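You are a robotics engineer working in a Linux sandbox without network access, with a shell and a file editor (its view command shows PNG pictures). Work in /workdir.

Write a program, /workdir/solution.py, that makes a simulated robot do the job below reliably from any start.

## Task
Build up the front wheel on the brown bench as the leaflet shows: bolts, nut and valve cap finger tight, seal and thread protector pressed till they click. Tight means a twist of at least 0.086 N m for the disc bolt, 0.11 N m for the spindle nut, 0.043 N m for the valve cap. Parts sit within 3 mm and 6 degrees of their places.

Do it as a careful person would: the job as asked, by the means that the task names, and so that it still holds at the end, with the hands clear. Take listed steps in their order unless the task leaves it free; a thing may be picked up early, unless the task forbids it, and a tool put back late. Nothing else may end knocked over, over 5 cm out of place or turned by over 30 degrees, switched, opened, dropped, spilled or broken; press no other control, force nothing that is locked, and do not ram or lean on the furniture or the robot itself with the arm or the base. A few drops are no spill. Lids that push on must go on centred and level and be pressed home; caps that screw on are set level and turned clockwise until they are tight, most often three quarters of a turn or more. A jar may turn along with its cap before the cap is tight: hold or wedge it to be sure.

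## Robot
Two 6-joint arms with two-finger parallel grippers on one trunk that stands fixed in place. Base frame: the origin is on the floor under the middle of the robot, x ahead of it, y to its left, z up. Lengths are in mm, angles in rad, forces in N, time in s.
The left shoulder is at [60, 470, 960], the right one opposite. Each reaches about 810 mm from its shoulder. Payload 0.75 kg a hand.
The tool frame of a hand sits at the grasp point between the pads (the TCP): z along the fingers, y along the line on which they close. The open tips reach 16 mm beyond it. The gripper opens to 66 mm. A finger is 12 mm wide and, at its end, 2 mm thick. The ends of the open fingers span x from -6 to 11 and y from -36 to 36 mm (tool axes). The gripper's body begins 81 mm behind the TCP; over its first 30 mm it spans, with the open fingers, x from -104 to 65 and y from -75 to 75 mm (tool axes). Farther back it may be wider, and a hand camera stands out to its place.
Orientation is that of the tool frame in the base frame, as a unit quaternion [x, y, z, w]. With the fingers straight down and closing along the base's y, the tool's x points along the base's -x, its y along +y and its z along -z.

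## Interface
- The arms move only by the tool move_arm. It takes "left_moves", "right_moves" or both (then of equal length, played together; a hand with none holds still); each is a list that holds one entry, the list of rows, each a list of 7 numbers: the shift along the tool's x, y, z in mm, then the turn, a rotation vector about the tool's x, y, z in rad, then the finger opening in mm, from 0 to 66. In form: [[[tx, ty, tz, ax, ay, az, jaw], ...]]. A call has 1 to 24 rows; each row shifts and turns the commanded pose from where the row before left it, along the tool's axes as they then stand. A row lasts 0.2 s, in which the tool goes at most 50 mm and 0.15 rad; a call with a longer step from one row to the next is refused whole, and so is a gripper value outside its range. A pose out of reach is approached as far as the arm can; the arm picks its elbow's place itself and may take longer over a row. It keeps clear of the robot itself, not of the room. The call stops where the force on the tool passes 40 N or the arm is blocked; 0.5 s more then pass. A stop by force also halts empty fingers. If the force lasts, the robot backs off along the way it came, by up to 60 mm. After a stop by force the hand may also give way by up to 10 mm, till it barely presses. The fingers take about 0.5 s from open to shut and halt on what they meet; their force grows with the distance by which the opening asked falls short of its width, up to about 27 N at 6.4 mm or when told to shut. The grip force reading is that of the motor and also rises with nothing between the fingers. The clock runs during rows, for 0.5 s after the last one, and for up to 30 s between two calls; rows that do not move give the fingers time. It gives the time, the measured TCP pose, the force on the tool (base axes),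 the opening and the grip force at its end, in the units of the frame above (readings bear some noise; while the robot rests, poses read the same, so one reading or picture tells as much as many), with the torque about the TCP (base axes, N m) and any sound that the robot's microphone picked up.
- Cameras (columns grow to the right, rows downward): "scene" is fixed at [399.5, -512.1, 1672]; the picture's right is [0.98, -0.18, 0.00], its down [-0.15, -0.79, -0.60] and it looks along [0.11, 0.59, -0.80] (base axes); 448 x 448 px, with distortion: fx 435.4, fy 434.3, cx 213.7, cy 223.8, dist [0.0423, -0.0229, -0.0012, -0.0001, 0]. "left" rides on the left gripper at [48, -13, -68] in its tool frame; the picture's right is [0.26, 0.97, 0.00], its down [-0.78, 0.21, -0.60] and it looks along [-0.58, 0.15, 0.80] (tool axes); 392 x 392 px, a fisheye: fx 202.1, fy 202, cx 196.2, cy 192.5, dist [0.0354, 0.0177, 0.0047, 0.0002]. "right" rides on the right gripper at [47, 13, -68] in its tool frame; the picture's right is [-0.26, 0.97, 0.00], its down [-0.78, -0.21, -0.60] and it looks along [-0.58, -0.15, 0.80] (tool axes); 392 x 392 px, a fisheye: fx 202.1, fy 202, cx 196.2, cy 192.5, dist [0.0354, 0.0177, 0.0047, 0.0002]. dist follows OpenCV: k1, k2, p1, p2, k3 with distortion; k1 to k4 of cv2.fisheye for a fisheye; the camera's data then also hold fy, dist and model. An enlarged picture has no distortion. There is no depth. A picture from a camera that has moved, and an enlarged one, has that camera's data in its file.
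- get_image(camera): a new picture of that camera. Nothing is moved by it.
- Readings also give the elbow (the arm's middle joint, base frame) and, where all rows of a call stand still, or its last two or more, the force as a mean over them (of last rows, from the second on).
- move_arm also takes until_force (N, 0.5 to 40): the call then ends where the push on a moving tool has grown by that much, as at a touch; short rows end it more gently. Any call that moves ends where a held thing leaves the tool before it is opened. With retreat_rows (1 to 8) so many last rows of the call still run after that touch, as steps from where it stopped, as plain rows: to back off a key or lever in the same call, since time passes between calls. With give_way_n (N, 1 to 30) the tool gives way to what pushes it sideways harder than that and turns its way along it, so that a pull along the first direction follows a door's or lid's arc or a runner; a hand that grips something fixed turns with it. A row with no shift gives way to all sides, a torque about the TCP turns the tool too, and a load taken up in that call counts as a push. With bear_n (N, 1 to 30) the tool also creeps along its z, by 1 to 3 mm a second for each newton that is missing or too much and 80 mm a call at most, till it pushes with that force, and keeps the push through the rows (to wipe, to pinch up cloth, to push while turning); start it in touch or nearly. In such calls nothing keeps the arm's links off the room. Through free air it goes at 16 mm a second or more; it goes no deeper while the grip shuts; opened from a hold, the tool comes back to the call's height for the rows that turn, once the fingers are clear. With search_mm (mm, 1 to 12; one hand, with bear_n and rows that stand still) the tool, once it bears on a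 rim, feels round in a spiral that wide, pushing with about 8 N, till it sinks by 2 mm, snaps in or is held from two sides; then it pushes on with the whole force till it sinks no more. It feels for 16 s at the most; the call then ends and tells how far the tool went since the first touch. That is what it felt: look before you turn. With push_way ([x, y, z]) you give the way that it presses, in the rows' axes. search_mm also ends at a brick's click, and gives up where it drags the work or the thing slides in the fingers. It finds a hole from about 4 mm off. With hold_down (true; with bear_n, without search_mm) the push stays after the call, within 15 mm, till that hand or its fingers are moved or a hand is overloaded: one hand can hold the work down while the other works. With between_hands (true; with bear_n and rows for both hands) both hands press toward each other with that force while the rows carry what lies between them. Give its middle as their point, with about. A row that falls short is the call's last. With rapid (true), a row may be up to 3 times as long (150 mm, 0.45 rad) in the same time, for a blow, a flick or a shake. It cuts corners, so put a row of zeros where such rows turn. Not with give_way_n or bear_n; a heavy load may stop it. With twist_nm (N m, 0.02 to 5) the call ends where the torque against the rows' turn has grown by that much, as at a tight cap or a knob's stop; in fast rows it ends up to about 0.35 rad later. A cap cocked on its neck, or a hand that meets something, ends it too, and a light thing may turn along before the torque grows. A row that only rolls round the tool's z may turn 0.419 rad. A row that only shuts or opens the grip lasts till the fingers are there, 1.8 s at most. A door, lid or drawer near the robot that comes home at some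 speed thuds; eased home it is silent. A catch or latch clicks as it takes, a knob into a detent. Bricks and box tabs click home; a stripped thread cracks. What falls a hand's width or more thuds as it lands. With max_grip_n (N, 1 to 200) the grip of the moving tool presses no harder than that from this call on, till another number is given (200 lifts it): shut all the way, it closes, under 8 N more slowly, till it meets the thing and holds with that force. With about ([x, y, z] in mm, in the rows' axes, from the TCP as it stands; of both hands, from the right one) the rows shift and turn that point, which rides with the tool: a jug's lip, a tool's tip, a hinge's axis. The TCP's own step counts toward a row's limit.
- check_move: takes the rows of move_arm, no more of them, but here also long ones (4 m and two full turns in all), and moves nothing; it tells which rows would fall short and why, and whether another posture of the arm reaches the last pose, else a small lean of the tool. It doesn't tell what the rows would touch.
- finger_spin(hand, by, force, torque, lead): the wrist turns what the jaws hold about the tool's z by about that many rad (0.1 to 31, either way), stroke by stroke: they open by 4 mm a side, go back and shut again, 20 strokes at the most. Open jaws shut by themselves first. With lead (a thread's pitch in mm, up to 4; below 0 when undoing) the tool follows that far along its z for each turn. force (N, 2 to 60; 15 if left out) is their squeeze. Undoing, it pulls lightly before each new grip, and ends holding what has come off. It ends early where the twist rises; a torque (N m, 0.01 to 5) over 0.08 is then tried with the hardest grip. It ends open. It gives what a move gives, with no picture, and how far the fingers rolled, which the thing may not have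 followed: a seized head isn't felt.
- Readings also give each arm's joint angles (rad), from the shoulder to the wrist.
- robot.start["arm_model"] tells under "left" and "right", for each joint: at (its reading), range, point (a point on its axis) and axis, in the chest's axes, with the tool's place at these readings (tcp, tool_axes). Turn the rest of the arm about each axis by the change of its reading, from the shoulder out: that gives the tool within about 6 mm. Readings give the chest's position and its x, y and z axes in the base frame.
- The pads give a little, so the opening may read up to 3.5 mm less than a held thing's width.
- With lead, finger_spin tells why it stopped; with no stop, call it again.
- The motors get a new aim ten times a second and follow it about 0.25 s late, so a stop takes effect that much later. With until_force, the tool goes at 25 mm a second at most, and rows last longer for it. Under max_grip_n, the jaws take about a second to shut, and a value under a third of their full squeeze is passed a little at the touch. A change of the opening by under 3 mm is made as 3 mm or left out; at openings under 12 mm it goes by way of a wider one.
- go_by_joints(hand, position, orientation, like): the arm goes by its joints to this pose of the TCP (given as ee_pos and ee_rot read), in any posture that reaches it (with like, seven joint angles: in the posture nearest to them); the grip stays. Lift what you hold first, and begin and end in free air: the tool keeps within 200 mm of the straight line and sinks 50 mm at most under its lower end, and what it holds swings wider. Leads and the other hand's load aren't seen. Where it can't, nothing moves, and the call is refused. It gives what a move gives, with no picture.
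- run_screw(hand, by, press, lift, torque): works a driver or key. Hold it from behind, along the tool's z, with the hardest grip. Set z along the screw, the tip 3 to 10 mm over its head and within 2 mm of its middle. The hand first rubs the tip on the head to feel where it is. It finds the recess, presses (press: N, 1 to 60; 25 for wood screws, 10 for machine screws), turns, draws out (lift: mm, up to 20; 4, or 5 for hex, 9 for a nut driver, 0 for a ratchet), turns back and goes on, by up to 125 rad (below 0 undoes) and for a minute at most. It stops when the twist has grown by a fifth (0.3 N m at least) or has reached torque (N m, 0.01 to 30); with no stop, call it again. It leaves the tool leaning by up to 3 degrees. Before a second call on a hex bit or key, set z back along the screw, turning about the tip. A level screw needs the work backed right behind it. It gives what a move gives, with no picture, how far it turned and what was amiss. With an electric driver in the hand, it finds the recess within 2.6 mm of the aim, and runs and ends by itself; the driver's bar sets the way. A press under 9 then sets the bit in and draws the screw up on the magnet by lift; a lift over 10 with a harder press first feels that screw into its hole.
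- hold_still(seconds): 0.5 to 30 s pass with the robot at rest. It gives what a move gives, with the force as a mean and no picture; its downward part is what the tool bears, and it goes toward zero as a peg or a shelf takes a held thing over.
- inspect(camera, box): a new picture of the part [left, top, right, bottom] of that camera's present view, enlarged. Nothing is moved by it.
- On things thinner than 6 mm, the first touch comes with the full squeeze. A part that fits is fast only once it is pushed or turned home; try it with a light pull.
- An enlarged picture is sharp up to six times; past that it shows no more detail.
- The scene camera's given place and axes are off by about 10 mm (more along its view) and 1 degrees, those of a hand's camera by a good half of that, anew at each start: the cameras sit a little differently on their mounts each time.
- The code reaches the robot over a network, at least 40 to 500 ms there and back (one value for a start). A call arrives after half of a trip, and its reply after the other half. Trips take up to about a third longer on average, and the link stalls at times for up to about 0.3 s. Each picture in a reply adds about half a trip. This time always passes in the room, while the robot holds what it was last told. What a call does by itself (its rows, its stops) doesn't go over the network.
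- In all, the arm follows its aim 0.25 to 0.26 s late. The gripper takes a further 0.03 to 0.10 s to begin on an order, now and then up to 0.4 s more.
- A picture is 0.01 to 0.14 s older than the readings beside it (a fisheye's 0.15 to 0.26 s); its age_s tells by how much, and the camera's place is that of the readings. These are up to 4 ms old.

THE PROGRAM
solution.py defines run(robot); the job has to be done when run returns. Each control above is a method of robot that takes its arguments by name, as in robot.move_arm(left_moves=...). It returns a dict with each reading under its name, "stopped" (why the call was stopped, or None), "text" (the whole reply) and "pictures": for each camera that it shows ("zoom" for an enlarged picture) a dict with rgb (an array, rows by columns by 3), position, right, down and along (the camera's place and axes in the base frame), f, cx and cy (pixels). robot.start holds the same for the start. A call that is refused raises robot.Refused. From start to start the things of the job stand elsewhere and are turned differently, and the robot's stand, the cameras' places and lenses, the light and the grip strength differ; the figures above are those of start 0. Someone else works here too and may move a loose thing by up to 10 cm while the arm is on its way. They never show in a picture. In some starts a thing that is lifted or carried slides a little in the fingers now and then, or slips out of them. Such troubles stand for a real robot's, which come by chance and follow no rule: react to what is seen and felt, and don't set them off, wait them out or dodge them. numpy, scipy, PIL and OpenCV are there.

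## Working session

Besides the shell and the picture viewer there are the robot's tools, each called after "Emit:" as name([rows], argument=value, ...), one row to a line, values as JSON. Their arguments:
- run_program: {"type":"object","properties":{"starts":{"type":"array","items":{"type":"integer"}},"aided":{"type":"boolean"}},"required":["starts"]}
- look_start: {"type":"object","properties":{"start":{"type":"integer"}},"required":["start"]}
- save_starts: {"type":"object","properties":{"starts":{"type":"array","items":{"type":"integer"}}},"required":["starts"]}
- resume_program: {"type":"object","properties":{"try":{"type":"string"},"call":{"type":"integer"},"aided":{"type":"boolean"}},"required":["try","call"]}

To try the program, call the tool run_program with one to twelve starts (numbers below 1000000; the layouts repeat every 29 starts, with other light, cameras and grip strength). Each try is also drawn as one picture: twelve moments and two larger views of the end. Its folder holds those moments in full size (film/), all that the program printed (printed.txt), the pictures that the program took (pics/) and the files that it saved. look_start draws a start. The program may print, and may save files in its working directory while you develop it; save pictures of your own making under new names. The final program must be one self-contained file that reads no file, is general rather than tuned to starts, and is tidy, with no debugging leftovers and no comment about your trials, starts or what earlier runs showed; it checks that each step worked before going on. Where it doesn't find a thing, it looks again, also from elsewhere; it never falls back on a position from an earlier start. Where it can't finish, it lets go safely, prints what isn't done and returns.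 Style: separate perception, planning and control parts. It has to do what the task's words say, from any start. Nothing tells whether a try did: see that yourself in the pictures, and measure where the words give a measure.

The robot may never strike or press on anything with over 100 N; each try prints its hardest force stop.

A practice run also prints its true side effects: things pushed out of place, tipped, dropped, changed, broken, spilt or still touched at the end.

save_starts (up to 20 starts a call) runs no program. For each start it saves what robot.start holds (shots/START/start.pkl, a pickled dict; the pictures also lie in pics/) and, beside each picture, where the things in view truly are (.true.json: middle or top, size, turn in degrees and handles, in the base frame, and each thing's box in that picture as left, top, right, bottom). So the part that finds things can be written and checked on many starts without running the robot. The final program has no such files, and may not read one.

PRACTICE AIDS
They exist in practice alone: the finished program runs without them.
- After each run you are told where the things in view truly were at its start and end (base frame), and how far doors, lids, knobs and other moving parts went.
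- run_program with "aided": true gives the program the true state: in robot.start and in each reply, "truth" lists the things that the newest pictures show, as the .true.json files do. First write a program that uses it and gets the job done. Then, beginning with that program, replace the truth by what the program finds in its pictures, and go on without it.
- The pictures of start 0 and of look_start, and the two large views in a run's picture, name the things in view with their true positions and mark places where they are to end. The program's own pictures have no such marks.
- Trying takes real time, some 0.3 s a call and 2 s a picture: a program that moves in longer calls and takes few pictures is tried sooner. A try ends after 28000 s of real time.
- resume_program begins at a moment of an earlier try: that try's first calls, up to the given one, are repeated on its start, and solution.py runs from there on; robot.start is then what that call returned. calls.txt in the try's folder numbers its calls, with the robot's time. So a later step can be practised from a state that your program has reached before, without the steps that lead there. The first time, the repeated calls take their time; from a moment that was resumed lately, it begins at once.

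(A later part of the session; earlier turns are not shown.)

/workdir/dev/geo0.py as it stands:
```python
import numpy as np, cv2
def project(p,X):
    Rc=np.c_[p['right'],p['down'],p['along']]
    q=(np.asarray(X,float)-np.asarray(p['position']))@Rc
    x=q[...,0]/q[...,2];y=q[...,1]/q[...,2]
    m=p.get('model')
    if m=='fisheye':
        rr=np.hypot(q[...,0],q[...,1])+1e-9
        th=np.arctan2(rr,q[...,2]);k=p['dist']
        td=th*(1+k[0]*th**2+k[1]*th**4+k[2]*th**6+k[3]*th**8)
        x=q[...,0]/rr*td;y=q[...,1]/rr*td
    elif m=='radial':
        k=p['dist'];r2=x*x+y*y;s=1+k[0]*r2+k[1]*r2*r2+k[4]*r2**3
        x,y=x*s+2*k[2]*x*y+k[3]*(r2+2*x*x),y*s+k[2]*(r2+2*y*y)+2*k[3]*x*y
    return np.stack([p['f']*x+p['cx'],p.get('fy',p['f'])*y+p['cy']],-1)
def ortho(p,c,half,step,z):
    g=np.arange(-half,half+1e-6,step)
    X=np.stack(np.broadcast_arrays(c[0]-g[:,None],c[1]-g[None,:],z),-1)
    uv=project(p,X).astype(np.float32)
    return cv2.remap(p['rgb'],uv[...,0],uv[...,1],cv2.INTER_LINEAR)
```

View /tmp/m.png

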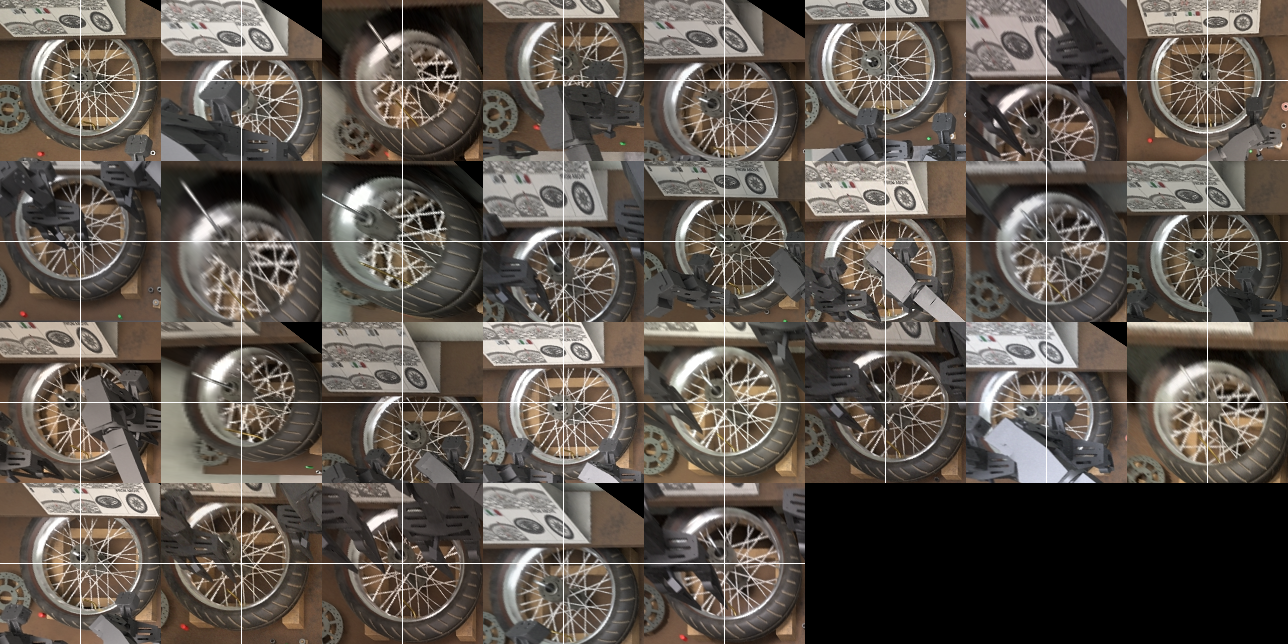

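```bash
cd /workdir; cat > dev/lib0.py <<'E'
import numpy as np, cv2, pickle, time
from scipy.spatial.transform import Rotation as Rot
from geo0 import project
np.set_printoptions(precision=2,suppress=True,linewidth=200)
rad=np.radians
def rx(a): c,s=np.cos(a),np.sin(a); return np.array([[1,0,0],[0,c,-s],[0,s,c]])
def ry(a): c,s=np.cos(a),np.sin(a); return np.array([[c,0,s],[0,1,0],[-s,0,c]])
def rz(a): c,s=np.cos(a),np.sin(a); return np.array([[c,-s,0],[s,c,0],[0,0,1]])
def pose(R=np.eye(3),p=(0,0,0)):
    T=np.eye(4);T[:3,:3]=R;T[:3,3]=p;return T
def inv(T): return pose(T[:3,:3].T,-T[:3,:3].T@T[:3,3])
def logr(R): return Rot.from_matrix(R).as_rotvec()
def expr(v): return Rot.from_rotvec(v).as_matrix()
DOWN=np.diag([-1.,1,-1])
def tool_rot(yaw,pitch,roll=0): return rz(yaw)@ry(-pitch)@DOWN@rz(roll)
SH={'left':np.array([60.,470,960]),'right':np.array([60.,-470,960])}
L1=np.hypot(59.55,300);A1=np.arctan2(59.55,300);L2=300.;L3=199.8
FLANGE=np.array([[0,0,1.],[0,1,0],[-1,0,0]])
def fk(h,q,frames=False):
    R1=rz(q[0]);R2=R1@ry(q[1]);e=SH[h]+R2@[59.55,0,300]
    R3=R2@ry(q[2]-np.pi/2);w=e+R3[:,0]*L2
    R4=R3@rx(q[3]);R5=R4@ry(q[4]);R6=R5@rx(q[5])
    T=pose(R6@FLANGE,w+R6[:,0]*L3)
    if frames: return T,np.array([SH[h],SH[h],e,w,w,w]),np.array([R1[:,2],R2[:,1],R3[:,1],R3[:,0],R4[:,1],R5[:,0]])
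    return T
def jac(h,q):
    T,P,A=fk(h,q,True); return np.vstack([np.cross(A,T[:3,3]-P).T,A.T])
def ik(h,T):
    w=T[:3,3]-T[:3,2]*L3-SH[h];r=np.hypot(w[0],w[1]);d=min(np.linalg.norm(w),L1+L2-1e-3)
    q1=np.arctan2(w[1],w[0]);b=np.arccos((d*d-L1*L1-L2*L2)/(2*L1*L2))
    q2=np.arctan2(r,w[2])-np.arctan2(L2*np.sin(b),L1+L2*np.cos(b))-A1;q3=b+A1
    M=(rz(q1)@ry(q2+q3-np.pi/2)).T@T[:3,:3]@FLANGE.T
    q5=np.arccos(np.clip(M[0,0],-1,1));q4=np.arctan2(M[1,0],-M[2,0]);q6=np.arctan2(M[0,1],M[0,2])
    return np.array([q1,q2,q3,q4,q5,q6])
def read_pose(r,h): return pose(Rot.from_quat(r[h+'_ee_rot']).as_matrix(),r[h+'_ee_pos'])
def read_q(r,h):
    q=np.delete(r[h+'_joint angles'],2)
    return q*[-1,1,1,-1,1,-1] if h=='left' else q
LOG=[]
def dump(): pickle.dump(LOG,open('log.pkl','wb'))
class Arm:
    def __init__(s,robot,h):
        s.robot=robot;s.h=h;s.r=robot.start
        if h+'_ee_pos' not in s.r: s.r=robot.hold_still(seconds=0.5)
        s.cmd=read_pose(s.r,h);s.jaw=66.
    @property
    def T(s): return read_pose(s.r,s.h)
    @property
    def F(s): return np.array(s.r[s.h+'_wrist_force'])
    @property
    def w(s): return s.r[s.h+'_gripper_width']
    def note(s,r,tag=''):
        s.r=r;LOG.append(dict(kind='move',h=s.h,tag=tag,cmd=s.cmd.copy(),jaw=s.jaw,r={k:v for k,v in r.items() if k!='pictures'}))
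        extra={k:v for k,v in r.items() if not k.startswith(('left_','right_','chest','left joints','right joints')) and k not in('text','pictures','time_s','truth') and v is not None}
        if extra: print('  >>',tag,r['time_s'],extra)
        return r
    def path(s,Ts,jaws=None,tag='',**k):
        rows=[];c=s.cmd
        for i,T in enumerate(Ts):
            D=inv(c)@T;c=T
            if jaws is not None: s.jaw=jaws[i]
            rows.append([float(v) for v in (*D[:3,3],*logr(D[:3,:3]),s.jaw)])
        for i in range(0,len(rows),24):
            r=s.robot.move_arm(**{s.h+'_moves':[rows[i:i+24]]},**k)
            s.cmd=Ts[min(i+23,len(Ts)-1)].copy()
            s.note(r,tag)
            if r['stopped']: s.cmd=s.T; break
        return r
    def line(s,A,B,step=40,ang=0.12):
        v=logr(A[:3,:3].T@B[:3,:3]);d=B[:3,3]-A[:3,3]
        n=max(1,int(np.ceil(max(np.linalg.norm(d)/step,np.linalg.norm(v)/ang))))
        return [pose(A[:3,:3]@expr(v*t),A[:3,3]+d*t) for t in np.arange(1,n+1)/n]
    def go(s,T,jaw=None,step=40,ang=0.12,**k):
        if jaw is not None: s.jaw=jaw
        return s.path(s.line(s.cmd,T,step,ang),**k)
    def shift(s,d,**k): return s.go(pose(p=d)@s.cmd,**k)
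    def grip(s,jaw,**k): s.jaw=jaw; return s.path([s.cmd],**k)
    def cam(s):
        p=dict(s.robot_cam())
        return p
    def pic(s,tag=''):
        r=s.robot.get_image(camera=s.h);p=r['pictures'][s.h]
        LOG.append(dict(kind='pic',h=s.h,tag=tag,p=p,r={k:v for k,v in s.r.items() if k!='pictures'},truth=r.get('truth'),cmd=s.cmd.copy()));return p
    def zoom(s,X,radius,tag=''):
        C=s.T@MOUNT[s.h]
        p=dict(FISH,position=C[:3,3],right=C[:3,0],down=C[:3,1],along=C[:3,2])
        uv=project(p,X);hw=202*np.arctan(radius/np.linalg.norm(X-C[:3,3]))
        return s.box(uv,hw,tag)
    def box(s,uv,hw,tag=''):
        hw=min(hw,195);uv=np.clip(uv,hw,392-hw)
        r=s.robot.inspect(camera=s.h,box=[int(v) for v in (*(uv-hw),*(uv+hw))]);p=r['pictures']['zoom']
        LOG.append(dict(kind='pic',h=s.h,tag=tag,p=p,r={k:v for k,v in s.r.items() if k!='pictures'},truth=r.get('truth'),cmd=s.cmd.copy()));return p
def scene_zoom(robot,sc,X,radius,tag=''):
    uv=project(sc,X);hw=sc['f']*radius/np.linalg.norm(X-sc['position']);uv=np.clip(uv,hw,448-hw)
    r=robot.inspect(camera='scene',box=[int(v) for v in (*(uv-hw),*(uv+hw))]);p=r['pictures']['zoom']
    LOG.append(dict(kind='pic',h='scene',tag=tag,p=p,truth=r.get('truth')));return p
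FISH=dict(f=202.1,fy=202.,cx=196.2,cy=192.5,dist=[0.0354,0.0177,0.0047,0.0002],model='fisheye')
MOUNT={'left':pose(expr([-0.5434,-0.4183,1.2642]),[48.3,-12.4,-70.2]),'right':pose(expr([-0.4478,-0.5824,1.7592]),[48,12.6,-67.5])}
E
python3 - <<'E'
import sys; sys.path.insert(0,'dev')
from lib0 import *
np.set_printoptions(precision=4)
for i in (0,5,7):
  s=pickle.load(open(f'shots/{i}/start.pkl','rb'))
  for h in SH:
    q=read_q(s,h);T=read_pose(s,h);print(fk(h,q)[:3,3]-T[:3,3],ik(h,T)-q)
E
cat > solution.py <<'E'
import sys; sys.path.insert(0,'/workdir/dev')
from lib0 import *
def run(robot):
    L=Arm(robot,'left');R=Arm(robot,'right');sc=robot.start['pictures']['scene']
    hub=np.array([555.,230,870]);rng=np.random.default_rng(1)
    for i in range(45):
        while True:
            yaw=rng.uniform(-1.5,0.9);pitch=rng.uniform(-0.1,0.7);side=rng.uniform(-.25,.25)
            p=hub+[rng.uniform(-220,20),rng.uniform(-150,200),rng.uniform(90,200)]
            T=pose(tool_rot(yaw,pitch)@rx(side),p);C=T@MOUNT['left']
            v=inv(C)@[*hub,1];q=ik('left',T)
            if q[2]>0.65 and v[2]>0 and abs(v[0]/v[2])<0.5 and -0.8<v[1]/v[2]<-0.05 and q[4]<2.1 and q[4]>0.4: break
        L.go(T,tag='view')
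        L.path([L.cmd],tag='rest')
        L.zoom(hub,80,'hub');L.pic('wide')
    T=pose(tool_rot(-0.4,0.5),[560,230,1000]);L.go(T)
    q0=ik('left',T)
    for a in list(np.arange(0,11))+list(np.arange(10,-11,-1))+list(np.arange(-10,11)):
        L.path([fk('left',q0+a*0.0015*np.array([1,1,1,2,2,2]))],tag='hyst')
    dump()
E
```

```text
[-0.0817  0.3517 -0.2024] [-0.0011  0.0005 -0.0015  0.0023 -0.0005 -0.0017]
[-0.1854 -0.162  -0.0721] [ 0.0002 -0.0004  0.0002 -0.0003 -0.0016 -0.0008]
[-0.4789  0.0555  0.1141] [ 0.0009  0.      0.0003 -0.0002 -0.0016 -0.0011]
[0.0728 0.0458 0.1685] [ 0.0002  0.0002  0.0004 -0.0001  0.0002  0.0011]
[-0.3536 -0.0636  0.1462] [-0.      0.0008 -0.0008  0.0018  0.0004  0.0007]
[ 0.1106 -0.0568 -0.0531] [ 0.0004  0.0001 -0.0003 -0.0002  0.0004  0.0014]
```

Emit:
run_program(starts=[7,8,22])

```text
start 7: the program ran to its end; ended at 198 s after 234 calls; force stops 0; side effects: none; picture: runs/005_start7/film.png
truly, at the start (base frame, mm): long distance tube middle [663.0, -170.0, 770.0], turned -78.0 degrees; ball bearing middle [453.0, -104.0, 746.0], turned 81.0 degrees; brake disc middle [417.0, 686.0, 758.0], turned -70.0 degrees; short collar middle [368.0, -94.0, 751.0], turned 21.0 degrees; spindle washer middle [289.0, -72.0, 755.0], turned -112.0 degrees; dust seal middle [315.0, -131.0, 744.0], turned -82.0 degrees; disc bolt middle [258.0, -217.0, 758.0], turned -82.0 degrees; disc bolt middle [298.0, -212.0, 758.0], turned -82.0 degrees; disc bolt middle [337.0, -207.0, 758.0], turned -82.0 degrees; disc bolt middle [377.0, -201.0, 758.0], turned -82.0 degrees; spindle nut middle [274.0, 7.0, 745.0], turned -70.0 degrees; thread protector middle [314.0, 484.0, 748.0], turned -128.0 degrees; valve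 cap middle [262.0, 48.0, 748.0], turned -111.0 degrees; washer peg middle [289.0, -72.0, 749.0], turned -112.0 degrees; bolt block middle [318.0, -209.0, 750.0], turned -82.0 degrees; bench wheel middle [555.0, 230.0, 826.0], turned -90.0 degrees
truly, at the end (base frame, mm): long distance tube middle [663.0, -170.0, 770.0], turned -78.0 degrees; ball bearing middle [453.0, -104.0, 746.0], turned 81.0 degrees; brake disc middle [417.0, 686.0, 758.0], turned -70.0 degrees; short collar middle [368.0, -94.0, 751.0], turned 21.0 degrees; spindle washer middle [289.0, -72.0, 755.0], turned -112.0 degrees; dust seal middle [315.0, -131.0, 744.0], turned -82.0 degrees; disc bolt middle [258.0, -217.0, 758.0], turned -82.0 degrees; disc bolt middle [298.0, -212.0, 758.0], turned -82.0 degrees; disc bolt middle [337.0, -207.0, 758.0], turned -82.0 degrees; disc bolt middle [377.0, -201.0, 758.0], turned -82.0 degrees; spindle nut middle [274.0, 7.0, 745.0], turned -70.0 degrees; thread protector middle [314.0, 484.0, 748.0], turned -128.0 degrees; valve cap middle [262.0, 48.0, 748.0], turned -111.0 degrees; bench wheel middle [555.0, 230.0, 826.0], turned -90.0 degrees; leaflet middle [795.0, 232.0, 1033.0], turned -89.0 degrees; bolt block middle [318.0, -209.0, 750.0], turned -82.0 degrees

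start 8: the program ran to its end; ended at 227 s after 234 calls; force stops 0; side effects: none; picture: runs/005_start8/film.png
truly, at the start (base frame, mm): long distance tube middle [300.0, -269.0, 770.0], turned 74.0 degrees; ball bearing middle [439.0, -153.0, 746.0], turned 160.0 degrees; brake disc middle [373.0, 676.0, 758.0], turned -84.0 degrees; short collar middle [355.0, -80.0, 751.0], turned 10.0 degrees; spindle washer middle [302.0, -63.0, 755.0], turned -100.0 degrees; dust seal middle [308.0, -161.0, 744.0], turned -71.0 degrees; disc bolt middle [287.0, -224.0, 758.0], turned -89.0 degrees; disc bolt middle [327.0, -224.0, 758.0], turned -89.0 degrees; disc bolt middle [367.0, -223.0, 758.0], turned -89.0 degrees; disc bolt middle [407.0, -222.0, 758.0], turned -89.0 degrees; spindle nut middle [360.0, -39.0, 745.0], turned -104.0 degrees; thread protector middle [256.0, 509.0, 748.0], turned -107.0 degrees; valve cap middle [245.0, 95.0, 748.0], turned -94.0 degrees; washer peg middle [302.0, -63.0, 749.0], turned -100.0 degrees; bench wheel middle [555.0, 230.0, 826.0], turned -90.0 degrees; bolt block middle [347.0, -223.0, 750.0], turned -89.0 degrees
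truly, at the end (base frame, mm): long distance tube middle [300.0, -269.0, 770.0], turned 74.0 degrees; ball bearing middle [439.0, -153.0, 746.0], turned 160.0 degrees; brake disc middle [373.0, 676.0, 758.0], turned -84.0 degrees; short collar middle [355.0, -80.0, 751.0], turned 10.0 degrees; spindle washer middle [302.0, -63.0, 755.0], turned -100.0 degrees; dust seal middle [308.0, -161.0, 744.0], turned -71.0 degrees; disc bolt middle [287.0, -224.0, 758.0], turned -89.0 degrees; disc bolt middle [327.0, -224.0, 758.0], turned -89.0 degrees; disc bolt middle [367.0, -223.0, 758.0], turned -89.0 degrees; disc bolt middle [407.0, -222.0, 758.0], turned -89.0 degrees; spindle nut middle [360.0, -39.0, 745.0], turned -104.0 degrees; thread protector middle [256.0, 509.0, 748.0], turned -107.0 degrees; valve cap middle [245.0, 95.0, 748.0], turned -94.0 degrees; bench wheel middle [555.0, 230.0, 826.0], turned -90.0 degrees; leaflet middle [794.0, 230.0, 1033.0], turned -90.0 degrees; bolt block middle [347.0, -223.0, 750.0], turned -89.0 degrees

start 22: the program ran to its end; ended at 245 s after 234 calls; force stops 0; side effects: none; picture: runs/005_start22/film.png
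truly, at the start (base frame, mm): long distance tube middle [560.0, -140.0, 770.0], turned 12.0 degrees; ball bearing middle [491.0, -89.0, 746.0], turned 89.0 degrees; brake disc middle [439.0, 676.0, 758.0], turned -64.0 degrees; short collar middle [258.0, -229.0, 751.0], turned -10.0 degrees; spindle washer middle [274.0, -74.0, 755.0], turned -72.0 degrees; dust seal middle [407.0, -123.0, 744.0], turned -118.0 degrees; disc bolt middle [306.0, -184.0, 758.0], turned -96.0 degrees; disc bolt middle [346.0, -188.0, 758.0], turned -96.0 degrees; disc bolt middle [386.0, -192.0, 758.0], turned -96.0 degrees; disc bolt middle [425.0, -196.0, 758.0], turned -96.0 degrees; spindle nut middle [288.0, 134.0, 745.0], turned -87.0 degrees; thread protector middle [260.0, 489.0, 748.0], turned -107.0 degrees; valve cap middle [263.0, 16.0, 748.0], turned -77.0 degrees; washer peg middle [274.0, -74.0, 749.0], turned -72.0 degrees; bolt block middle [366.0, -190.0, 750.0], turned -96.0 degrees; bench wheel middle [555.0, 230.0, 826.0], turned -90.0 degrees
truly, at the end (base frame, mm): long distance tube middle [560.0, -140.0, 770.0], turned 12.0 degrees; ball bearing middle [491.0, -89.0, 746.0], turned 89.0 degrees; brake disc middle [439.0, 676.0, 758.0], turned -64.0 degrees; short collar middle [258.0, -229.0, 751.0], turned -10.0 degrees; spindle washer middle [274.0, -74.0, 755.0], turned -72.0 degrees; dust seal middle [407.0, -123.0, 744.0], turned -118.0 degrees; disc bolt middle [306.0, -184.0, 758.0], turned -96.0 degrees; disc bolt middle [346.0, -188.0, 758.0], turned -96.0 degrees; disc bolt middle [386.0, -192.0, 758.0], turned -96.0 degrees; disc bolt middle [425.0, -196.0, 758.0], turned -96.0 degrees; spindle nut middle [288.0, 134.0, 745.0], turned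 -87.0 degrees; thread protector middle [260.0, 489.0, 748.0], turned -107.0 degrees; valve cap middle [263.0, 16.0, 748.0], turned -77.0 degrees; bench wheel middle [555.0, 230.0, 826.0], turned -90.0 degrees; leaflet middle [794.0, 230.0, 1033.0], turned -90.0 degrees; bolt block middle [366.0, -190.0, 750.0], turned -96.0 degrees
```

```bash
cd /workdir; for d in runs/005*; do stat -c '%n %y' $d/solution.py $d/log.pkl; done; python3 - <<'E'
import sys; sys.path.insert(0,'dev')
from lib0 import *
from PIL import Image
L=pickle.load(open('runs/005_start8/log.pkl','rb'))
np.set_printoptions(precision=1)
H=[e for e in L if e['tag']=='hyst']
q0=ik('left',H[0]['cmd'])
for e in H[::2]:
    r=e['r'];q=read_q(r,'left');qc=ik('left',e['cmd'])
    tau=jac('left',q).T@np.r_[np.array(r['left_wrist_force'])/1000,r['left_wrist_torque']]
    print(round((qc-q0)[0]*1000,1),(q-qc)*1000,np.array2string(tau,precision=2),r['left_ee_pos']-e['cmd'][:3,3])
ims=[e['p']['rgb'] for e in L if e['tag']=='hub'][:6]
L=pickle.load(open('runs/005_start22/log.pkl','rb'))
ims+=[e['p']['rgb'] for e in L if e['tag']=='hub'][:6]
Image.fromarray(np.vstack([np.hstack(ims[r*3:r*3+3]) for r in range(4)])).resize((882,1176)).save('/tmp/m.png')
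E
```

```text
runs/005_start22/solution.py 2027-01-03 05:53:31.348596060 +0000
runs/005_start22/log.pkl 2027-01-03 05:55:49.923761650 +0000
runs/005_start7/solution.py 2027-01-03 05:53:31.228737361 +0000
runs/005_start7/log.pkl 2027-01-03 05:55:33.487762388 +0000
runs/005_start8/solution.py 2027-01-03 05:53:31.401402553 +0000
runs/005_start8/log.pkl 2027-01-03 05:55:46.091761822 +0000
0.0 [  1.4 -12.   22.1 -20.5 -11.7   8.2] [-0.63  0.72  3.84 -0.12  2.37  0.02] [-3.8 -0.5 -0.7]
3.0 [ -1.6 -10.   14.1 -12.5  -7.7   2.2] [ 0.16  0.56  2.77 -0.    1.69 -0.01] [-3.  -1.3  0.6]
6.0 [ -0.6  -9.   11.1 -18.5  -7.7  -1.8] [-0.67 -1.05  0.59 -0.32  0.7  -0.08] [-2.8 -2.7  1.7]
9.0 [  1.4 -11.    8.1 -22.5  -5.7   9.2] [-0.14 -2.02 -1.26 -0.06 -0.19 -0.03] [-2.2 -2.2  2.6]
12.0 [  0.4  -8.    5.1 -18.5  -0.7   5.2] [ 0.29 -1.51  0.33 -0.01  0.63 -0.06] [-2.5 -2.1  2.2]
15.0 [ -0.6  -8.    5.1 -19.5  -5.7   1.2] [-0.53 -2.01 -1.8  -0.23 -0.59 -0.07] [-1.9 -2.7  2.7]
13.5 [  1.9  -6.5   8.6 -16.5  -3.7   4.2] [ 0.14 -1.68 -1.29  0.03 -0.19 -0.01] [-1.8 -0.9  1. ]
10.5 [  3.9  -3.5  11.6 -10.5  -3.7   6.2] [ 0.25 -0.59 -0.56  0.13 -0.04  0.02] [-1.9  1.2 -2. ]
7.5 [  4.9  -0.5  11.6 -16.5  -2.7  11.2] [ 0.11 -0.6  -0.56  0.13 -0.07  0.03] [-1.9  0.4 -3.7]
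4.5 [  3.9   2.5  12.6 -17.5   3.3  15.2] [0.12 0.7  1.5  0.11 1.01 0.04] [-3.2  1.3 -6.5]
1.5 [  1.9   5.5  13.6 -18.5   2.3   2.2] [-0.53  1.52  1.74 -0.08  0.81  0.06] [-3.7  0.1 -8.4]
-1.5 [  2.9   8.5  13.6 -12.5   0.3   6.2] [0.   2.15 1.68 0.04 0.43 0.04] [ -2.6   1.2 -10. ]
-4.5 [  2.9  11.5  14.6 -15.5   4.3   8.2] [0.09 2.76 1.83 0.07 0.44 0.03] [ -3.7   0.6 -12.5]
-7.5 [  3.9  14.5  17.6 -17.5  -3.7  13.2] [ 0.79  1.32 -1.52  0.35 -1.41  0.09] [ -2.3   0.7 -14.3]
-10.5 [  1.9  17.5  15.6 -11.5   0.3  -0.8] [ 0.47  2.84  0.3   0.07 -0.6  -0.  ] [ -2.5   0.4 -15.4]
-13.5 [  2.9  20.5  11.6 -12.5   4.3   4.2] [ 0.3   2.43  0.29  0.21 -0.5   0.08] [ -1.9   1.  -15.9]
-15.0 [  4.4  20.   13.1 -13.5   0.3   5.2] [ 0.04  2.79  0.6   0.07 -0.45  0.03] [ -1.4   1.  -16.5]
-12.0 [  1.4  14.   10.1 -20.5  -8.7  11.2] [-0.3   0.7  -2.15  0.01 -1.86  0.04] [ -1.3  -2.  -10.7]
-9.0 [  0.4  11.   10.1 -21.5  -7.7   7.2] [ 0.04  0.43 -3.02 -0.08 -2.48 -0.05] [-1.8 -2.9 -9.1]
-6.0 [ -0.6   8.    7.1 -19.5  -1.7   6.2] [-0.02  1.37  0.88 -0.13  0.05 -0.06] [-2.5 -2.4 -7.3]
-3.0 [ -0.6   5.    6.1 -18.5  -5.7   4.2] [-0.19 -0.64 -2.99 -0.12 -1.92 -0.05] [-1.6 -2.9 -4.3]
0.0 [  0.4   2.   10.1 -15.5  -6.7   3.2] [ 0.05  0.41  0.3   0.07 -0.07  0.01] [-2. -2. -4.]
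3.0 [ -1.6  -1.    7.1 -21.5  -1.7   2.2] [-0.54 -0.46 -0.19 -0.23 -0.11 -0.02] [-2.4 -3.  -1.7]
6.0 [ -2.6  -4.   11.1 -18.5  -7.7  -1.8] [-0.03 -2.   -2.96 -0.11 -1.43 -0.08] [-2.7 -3.  -0.9]
9.0 [ -0.6  -7.    8.1 -24.5  -5.7   4.2] [ 0.4  -1.05 -0.69 -0.02 -0.2  -0.1 ] [-2.6 -3.2  1.3]
12.0 [  0.4  -8.    7.1 -21.5  -2.7   3.2] [ 0.27 -0.5   0.57 -0.05  0.46 -0.1 ] [-2.5 -2.3  2.6]
15.0 [ -2.6 -11.   11.1 -15.5  -6.7  -2.8] [-0.01 -1.62 -1.63 -0.04 -0.54 -0.03] [-2.9 -3.3  2.6]
```

View /tmp/m.png

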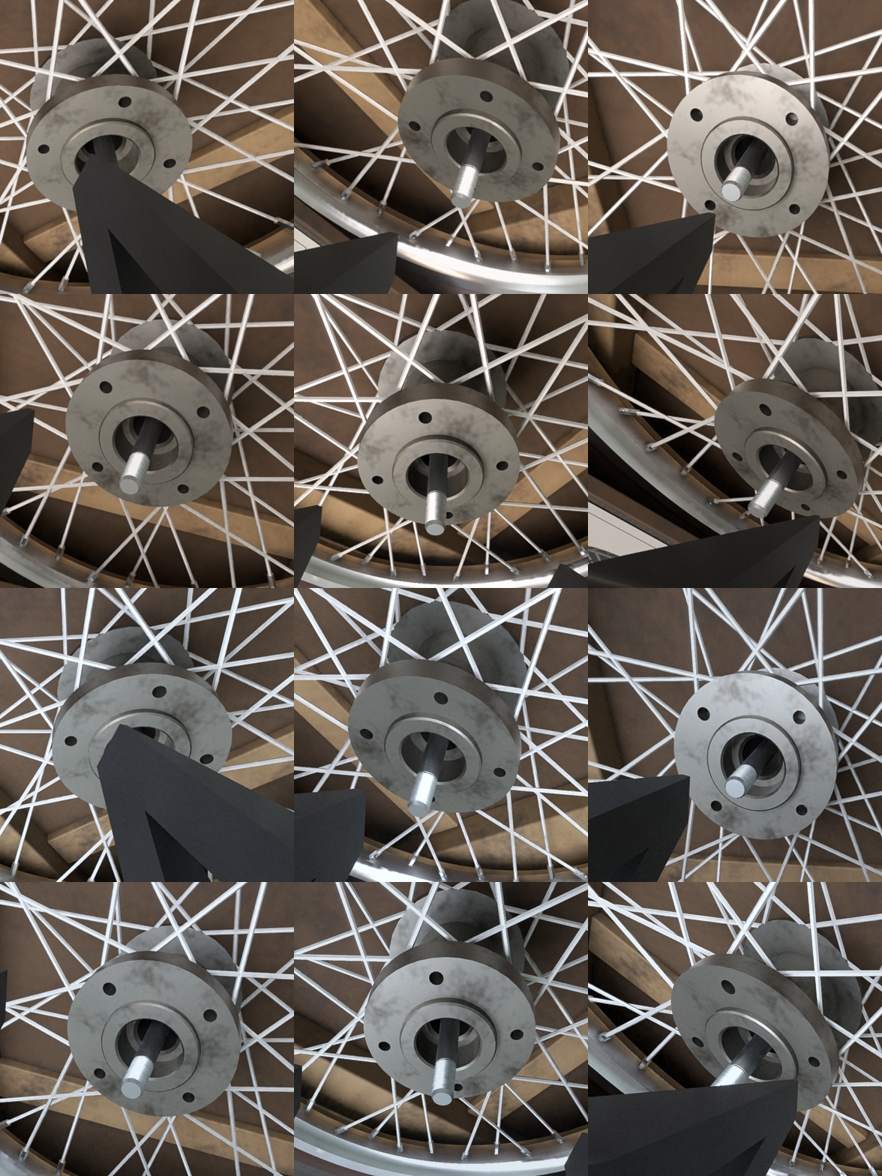

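```bash
cd /workdir; cat > dev/fit0.py <<'E'
from lib0 import *
from scipy.optimize import least_squares
from PIL import Image
class Pic:
    def __init__(s,p):
        s.p=p;s.rgb=p['rgb'];U,_,V=np.linalg.svd(np.c_[p['right'],p['down'],p['along']]);s.T=pose(U@V,p['position'])
        s.img=cv2.GaussianBlur(np.sqrt(p['rgb'].astype(np.float32)+5)*16,(0,0),0.8)
    def proj(s,X,T=None):
        T=s.T if T is None else T
        return project(dict(s.p,position=T[:3,3],right=T[:3,0],down=T[:3,1],along=T[:3,2]),X)
    def ray(s,uv,T=None):
        T=s.T if T is None else T;uv=np.asarray(uv,float)
        d=np.stack([(uv[...,0]-s.p['cx'])/s.p['f'],(uv[...,1]-s.p['cy'])/s.p['f'],np.ones(uv.shape[:-1])],-1)
        return d@T[:3,:3].T
    def at(s,uv,img=None):
        uv=uv.astype(np.float32);return cv2.remap(s.img if img is None else img,uv[...,0],uv[...,1],cv2.INTER_LINEAR,borderMode=cv2.BORDER_REPLICATE)
    def ortho(s,c,half,step,T=None):
        g=np.arange(-half,half+1e-6,step)
        X=np.stack(np.broadcast_arrays(c[0]-g[:,None],c[1]-g[None,:],c[2]),-1)
        return s.at(s.proj(X,T),s.rgb)
def circle(c,r,n):
    a=np.arange(n)*2*np.pi/n;return np.c_[r*np.cos(a),r*np.sin(a),0*a]+c,np.c_[-np.sin(a),np.cos(a),0*a]
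def edges(pic,uv,nrm,sig,thr=2.5):
    o=np.arange(-np.ceil(2.5*sig)-2,np.ceil(2.5*sig)+2.1,0.5)
    v=pic.at(uv[:,None]+o[None,:,None]*nrm[:,None]);g=np.sqrt(((v[:,2:]-v[:,:-2])**2).mean(2));o=o[1:-1]
    pk=(g[:,1:-1]>=g[:,2:])&(g[:,1:-1]>g[:,:-2])&(g[:,1:-1]>thr)
    sc=pk*np.minimum(g[:,1:-1],25)*np.exp(-.5*(o[1:-1]/sig)**2)
    k=sc.argmax(1)+1;i=np.arange(len(k));a,b,c=g[i,k-1],g[i,k],g[i,k+1]
    off=o[k]+0.25*(a-c)/np.minimum(a-2*b+c,-1e-6)
    H,W=pic.rgb.shape[:2];ok=(sc.max(1)>0)&(uv.min(1)>2)&(uv.max(1)<W-3)
    return np.where(ok,off,0),ok*np.minimum(b/10,1)
def fit(pic,fn,x,sigs,prior=None):
    x=np.array(x,float);x0=x.copy()
    for sig in sigs:
        X,D,T=fn(x);uv=pic.proj(X,T);t=pic.proj(X+D*0.1,T)-uv;n=np.c_[t[:,1],-t[:,0]];n/=np.linalg.norm(n,axis=1)[:,None]
        off,w=edges(pic,uv,n,sig)
        J=[]
        for k in range(len(x)):
            y=x.copy();y[k]+=1e-3;X2,_,T2=fn(y);J.append(((pic.proj(X2,T2)-uv)*n).sum(1)/1e-3)
        J=np.array(J).T;dx=np.zeros(len(x));P=np.diag(1/np.square(prior))
        for it in range(4):
            W=w/(1+((off-J@dx)/(0.4*sig))**2)
            dx=np.linalg.solve(J.T@(J*W[:,None])+P*sig**2,J.T@(W*off)-P@(x-x0)*sig**2)
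        x+=dx
    return x,(w>0)&(np.abs(off-J@dx)<0.7)
def draw(pic,X,T=None,ok=None,s=2):
    im=cv2.resize(pic.rgb,None,fx=s,fy=s,interpolation=cv2.INTER_CUBIC);uv=(pic.proj(X,T)+.5)*s-.5
    for i,p in enumerate(uv): cv2.circle(im,(int(p[0]*16),int(p[1]*16)),12,(0,255,0) if ok is None or ok[i] else (255,0,0),-1,cv2.LINE_AA,4)
    return im
def sheet(ims,cols,out='/tmp/m.png',size=None):
    if size: ims=[cv2.resize(i,(size,size),interpolation=cv2.INTER_AREA if i.shape[0]>size else cv2.INTER_CUBIC) for i in ims]
    ims=list(ims)+[ims[0]*0]*(-len(ims)%cols)
    Image.fromarray(np.vstack([np.hstack(ims[i:i+cols]) for i in range(0,len(ims),cols)])).save(out)
E
cat > dev/hub1.py <<'E'
import sys; sys.path.insert(0,'dev')
from fit0 import *
HUB=np.array([555.,230,860])
G=np.array([4,50,28,6,19,50,5.5,0.])
def model(g):
    cs=[circle([39*np.cos(a),39*np.sin(a),0],g[0],16) for a in rad([45,135,225,315])]
    cs+=[circle([0,0,0],g[1],80),circle([0,0,g[3]],g[2],48),circle([0,0,g[3]],g[4],40),circle([0,0,g[5]],g[6],32)]
    return np.vstack([c[0] for c in cs])+HUB,np.vstack([c[1] for c in cs])
def camT(pic,x): return pose(p=HUB+x[:3])@pose(expr(rad(x[3:6])))@pose(p=-HUB)@pic.T
def coarse(pic):
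    o=pic.ortho(HUB,85,1).mean(2).astype(np.float32);o=np.log(o+5);d=cv2.GaussianBlur(o,(0,0),1.5)-cv2.GaussianBlur(o,(0,0),5)
    best=(9,)
    for s in (.9,.94,.97,1,1.03,1.06,1.1):
      for a0 in rad([-6,-3,0,3,6]):
        m=np.max([np.roll(d,(int(round(39*s*np.cos(a))),int(round(39*s*np.sin(a)))),(0,1)) for a in rad([45,135,225,315])+a0],0)[55:116,55:116]
        i,j=np.unravel_index(m.argmin(),m.shape)
        best=min(best,(m.min(),30-i,30-j,s,a0))
    _,dx,dy,s,a0=best
    v=pic.T[:3,3]-HUB
    return np.r_[rz(-a0)@((v-[dx,dy,0])/s-v),0,0,-np.degrees(a0)],best[0]
if __name__=='__main__':
  L=pickle.load(open('runs/005_start8/log.pkl','rb'));ims=[]
  for e in [e for e in L if e['tag']=='hub'][2:14]:
    pic=Pic(e['p']);x,sc=coarse(pic);X,D=model(G)
    x,ok=fit(pic,lambda x:(X[:144],D[:144],camT(pic,x)),x,[5,4,3,3,2,2,1.5,1,1],[10,10,10,4,4,4])
    print(x,sc,ok.mean());ims.append(draw(pic,X,camT(pic,x)))
  sheet(ims[:4],2,size=600)
E
python3 dev/hub1.py
```

```text
[-0.63  4.95  0.61  1.84 -1.59  1.75] -0.7954786 0.6666666666666666
[-3.51  5.18  2.85  1.77 -1.61  1.29] -0.7618203 0.6944444444444444
[-6.81 12.07 -5.58  1.32 -0.36  1.59] -0.90407586 0.6388888888888888
[-1.94 -8.02  5.74  0.96 -2.11  0.14] -0.6627958 0.7013888888888888
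[-7.78 -4.11  2.13  0.39 -1.7   0.1 ] -0.67268825 0.6527777777777778
[-2.86 -6.27  6.91  0.97 -2.89  0.8 ] -0.46076155 0.6527777777777778
[-8.71 -3.61 -0.59  0.62 -1.67  0.02] -0.9183252 0.6597222222222222
[-4.04  7.95  0.36  1.08 -1.63  1.4 ] -0.5645127 0.6458333333333334
[-2.   -1.84  5.75  0.6  -2.3   0.74] -0.70580935 0.6527777777777778
[-12.51  12.29 -11.42   1.18   0.61   0.3 ] -0.4388156 0.7013888888888888
[-6.95 -0.56  1.65  0.2  -1.84  0.11] -0.7488997 0.6666666666666666
[-9.42 13.12 -9.97  1.45  0.38  1.67] -0.89260197 0.625
```

View /tmp/m.png

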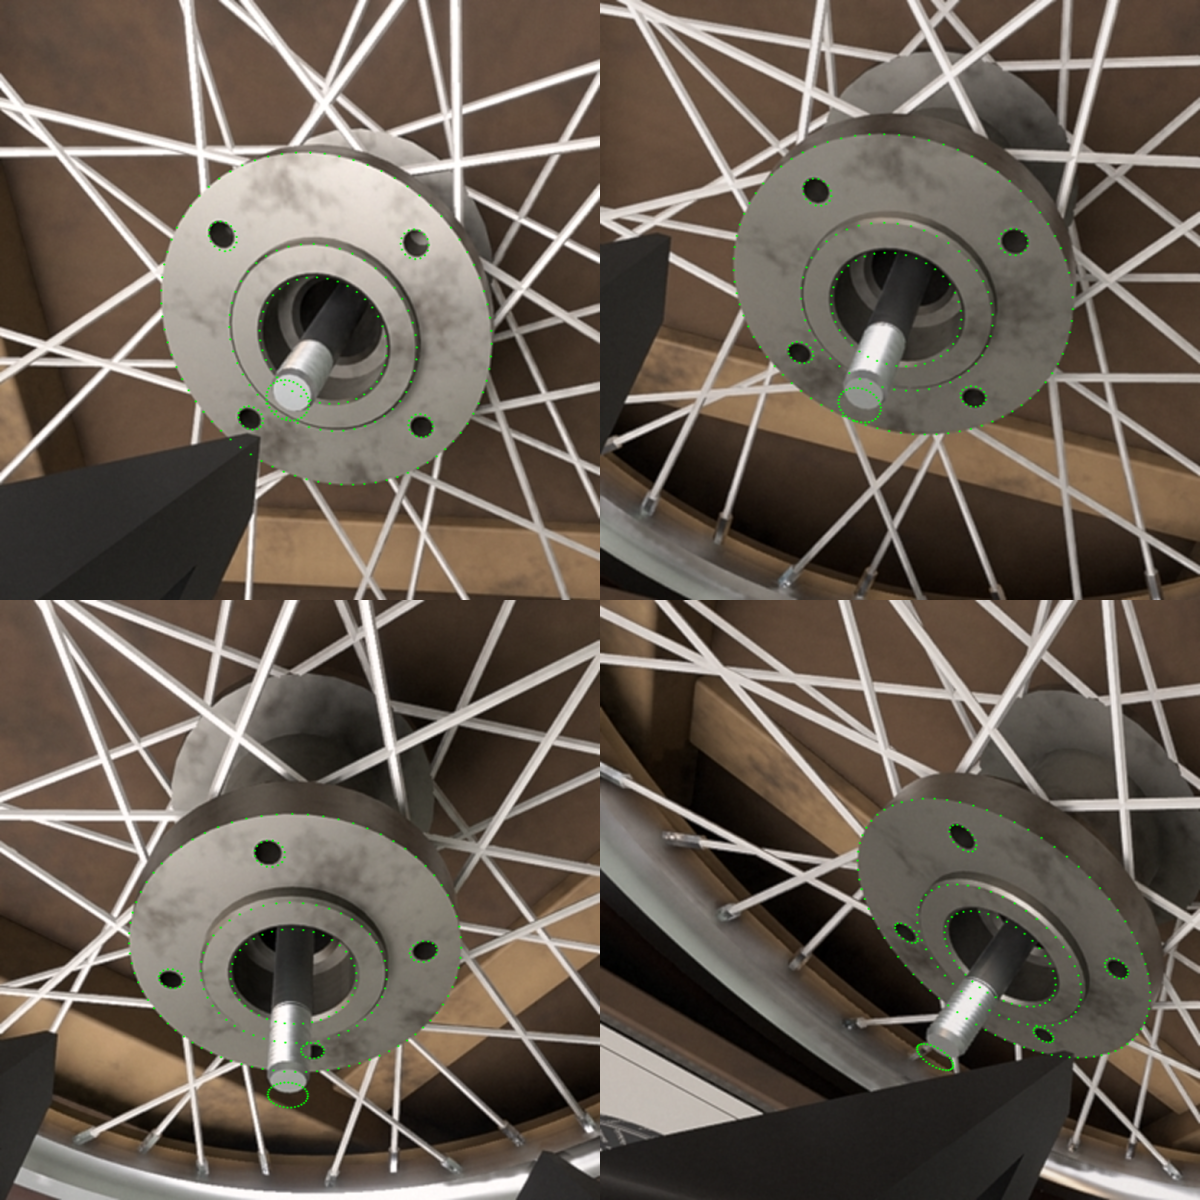

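```bash
cd /workdir; cat > dev/hub2.py <<'E'
import sys; sys.path.insert(0,'dev')
from hub1 import *
G=np.array([3.8,50,27.3,4.5,19.2,46,4.8,0.])
out={}
for rnd in range(2):
  gs=[]
  for st in (7,8,22):
    L=pickle.load(open(f'runs/005_start{st}/log.pkl','rb'));out[st]=[]
    for e in [e for e in L if e['tag']=='hub']:
        pic=Pic(e['p']);x,sc=coarse(pic);X,D=model(G)
        x,ok=fit(pic,lambda x:(X[:144],D[:144],camT(pic,x)),x,[5,4,3,3,2,2],[10,10,10,4,4,4])
        x,ok=fit(pic,lambda x:(X,D,camT(pic,x)),x,[2,2,1.5,1,1],[10,10,10,4,4,4])
        if ok.mean()<(0.5,0.68)[rnd]: continue
        out[st].append((pic.T,camT(pic,x),e['r'],ok.mean()))
        y,ok=fit(pic,lambda x:(*model(x[6:]),camT(pic,x)),np.r_[x,G],[2,2,1.5,1,1,1],[10,10,10,4,4,4]+[2]*8)
        gs.append(y[6:])
  G=np.median(gs,0);print(len(gs),G,np.std(gs,0))
pickle.dump(out,open('/tmp/poses.pkl','wb'))
E
python3 dev/hub2.py
cat > dev/kin1.py <<'E'
import sys; sys.path.insert(0,'dev')
from fit0 import *
out=pickle.load(open('/tmp/poses.pkl','rb'))
HUB=np.array([555.,230,860])
def grav(q):
    T,P,A=fk('left',q,True)
    ms=[(0.8,P[1]*0.3+P[2]*0.7,1),(0.75,P[2]*0.4+P[3]*0.6,2),(1.0,P[3]+T[:3,2]*85-T[:3,0]*8,5)]
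    return np.array([sum(A[j]@np.cross(c-P[j],[0,0,-9.81*m])/1000 for m,c,k in ms if k>=j) for j in range(6)])
for st,D in out.items():
  Q=[ik('left',d[0]@inv(MOUNT['left'])) for d in D];GR=[grav(q) for q in Q]
  for mode in range(4):
    def res(x):
        r=[]
        for d,q,g in zip(D,Q,GR):
            dq=rad(x[:6])
            if mode>=1: dq=dq+rad(np.r_[0,x[14:18],0])*g
            if mode>=2: dq=dq+rad(np.r_[0,0,0,x[18:21]])*np.tanh(g/0.03)
            P=fk('left',q+dq)@MOUNT['left']@pose(expr(rad(x[9:12])),x[6:9])
            if mode>=3: P=pose(p=[x[21],x[22],0])@P
            C=d[1].copy();C[:3,3]=(C[:3,3]-HUB)*(1+x[13]/100)+HUB+[0,0,4+x[12]]
            E=P@inv(C);r.append(np.r_[(E@[*HUB,1])[:3]-HUB,np.degrees(logr(E[:3,:3]))*3])
        return np.r_[np.ravel(r),x*0.05]
    s=least_squares(res,np.zeros(23),loss='soft_l1');r=s.fun[:-23].reshape(-1,6)
    print(st,mode,len(D),'mad',np.median(np.abs(r),0)*1.48/[1,1,1,3,3,3],'dq',s.x[:6],'mount',s.x[6:12],'z,s',s.x[12:14],s.x[14:])
E
python3 dev/kin1.py
```

```text
108 [ 3.52 49.36 27.14  3.81 18.7  44.49  4.92  0.  ] [0.07 0.03 0.52 0.66 0.55 0.2  0.12 0.  ]
104 [ 3.51 49.35 27.89  3.7  18.53 44.43  4.93  0.  ] [0.07 0.02 0.35 0.44 0.36 0.2  0.11 0.  ]
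7 0 35 mad [0.53 0.27 0.73 0.11 0.08 0.05] dq [ 0.49 -0.58  0.89 -1.55 -1.43  0.18] mount [ 1.8  -4.61  2.72 -0.85  0.77 -1.12] z,s [1.22 0.78] [0. 0. 0. 0. 0. 0. 0. 0. 0.]
7 1 35 mad [0.36 0.18 0.29 0.09 0.07 0.03] dq [ 0.49 -1.02  1.12 -1.56 -1.41  0.18] mount [ 1.76 -3.38  1.76 -0.72  0.8  -1.08] z,s [3.27 0.88] [ 0.05 -0.05 -0.3  -0.23  0.    0.    0.    0.    0.  ]
7 2 35 mad [0.33 0.17 0.29 0.1  0.07 0.02] dq [ 0.49 -1.02  1.08 -1.56 -1.41  0.18] mount [ 1.77 -3.4   1.75 -0.72  0.8  -1.08] z,s [3.24 0.89] [ 0.05 -0.04 -0.24 -0.24 -0.02  0.   -0.03  0.    0.  ]
7 3 35 mad [0.13 0.22 0.16 0.09 0.06 0.02] dq [ 0.53 -0.24  0.62 -1.55 -1.45  0.24] mount [ 1.87 -3.55  2.34 -0.71  0.79 -1.12] z,s [1.06 1.22] [ 0.   -0.04 -0.32 -0.11  0.01 -0.01 -0.02 -2.91  0.88]
8 0 36 mad [0.2  0.17 0.27 0.11 0.09 0.06] dq [-0.83  0.02  0.33  2.22 -0.61 -1.99] mount [ -2.06  -4.05 -11.65  -0.65  -0.02  -0.15] z,s [-0.25  1.34] [0. 0. 0. 0. 0. 0. 0. 0. 0.]
8 1 36 mad [0.22 0.19 0.28 0.09 0.08 0.08] dq [-0.82  0.1   0.48  2.21 -0.56 -2.  ] mount [ -2.11  -3.45 -12.26  -0.59  -0.03  -0.11] z,s [1.   1.31] [-0.01 -0.05 -0.22 -0.07  0.    0.    0.    0.    0.  ]
8 2 36 mad [0.22 0.23 0.31 0.09 0.08 0.07] dq [-0.82  0.11  0.44  2.21 -0.57 -2.  ] mount [ -2.11  -3.42 -12.29  -0.59  -0.03  -0.11] z,s [1.02 1.31] [-0.01 -0.05 -0.2  -0.11 -0.    0.03 -0.03  0.    0.  ]
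8 3 36 mad [0.22 0.19 0.32 0.08 0.07 0.03] dq [-0.61 -0.05  0.46  2.22 -0.58 -1.81] mount [ -1.84  -3.45 -12.16  -0.59  -0.06  -0.18] z,s [1.15 1.29] [-0.   -0.02 -0.18 -0.13  0.    0.01 -0.02 -0.61 -2.03]
22 0 33 mad [0.25 0.27 0.35 0.05 0.09 0.05] dq [ 0.61  0.4  -0.69 -1.31  1.39 -0.98] mount [-1.53  0.13  5.14  0.53  0.07  0.46] z,s [0.13 1.62] [0. 0. 0. 0. 0. 0. 0. 0. 0.]
22 1 33 mad [0.21 0.22 0.19 0.07 0.06 0.05] dq [ 0.63  0.62 -1.16 -1.33  1.45 -0.99] mount [-1.58  0.73  4.42  0.59  0.07  0.5 ] z,s [1.54 1.55] [-0.02  0.08 -0.31 -0.12  0.    0.    0.    0.    0.  ]
22 2 33 mad [0.2  0.21 0.2  0.07 0.06 0.05] dq [ 0.63  0.62 -1.15 -1.34  1.45 -0.99] mount [-1.6   0.77  4.41  0.59  0.07  0.51] z,s [1.62 1.54] [-0.02  0.07 -0.38 -0.13  0.02  0.    0.04  0.    0.  ]
22 3 33 mad [0.13 0.12 0.16 0.04 0.06 0.03] dq [ 0.45  0.12 -0.6  -1.35  1.47 -1.17] mount [-1.82  0.86  3.95  0.58  0.1   0.56] z,s [3.18 1.3 ] [ 0.    0.02 -0.28 -0.21 -0.01  0.02  0.04  2.66  0.7 ]
```

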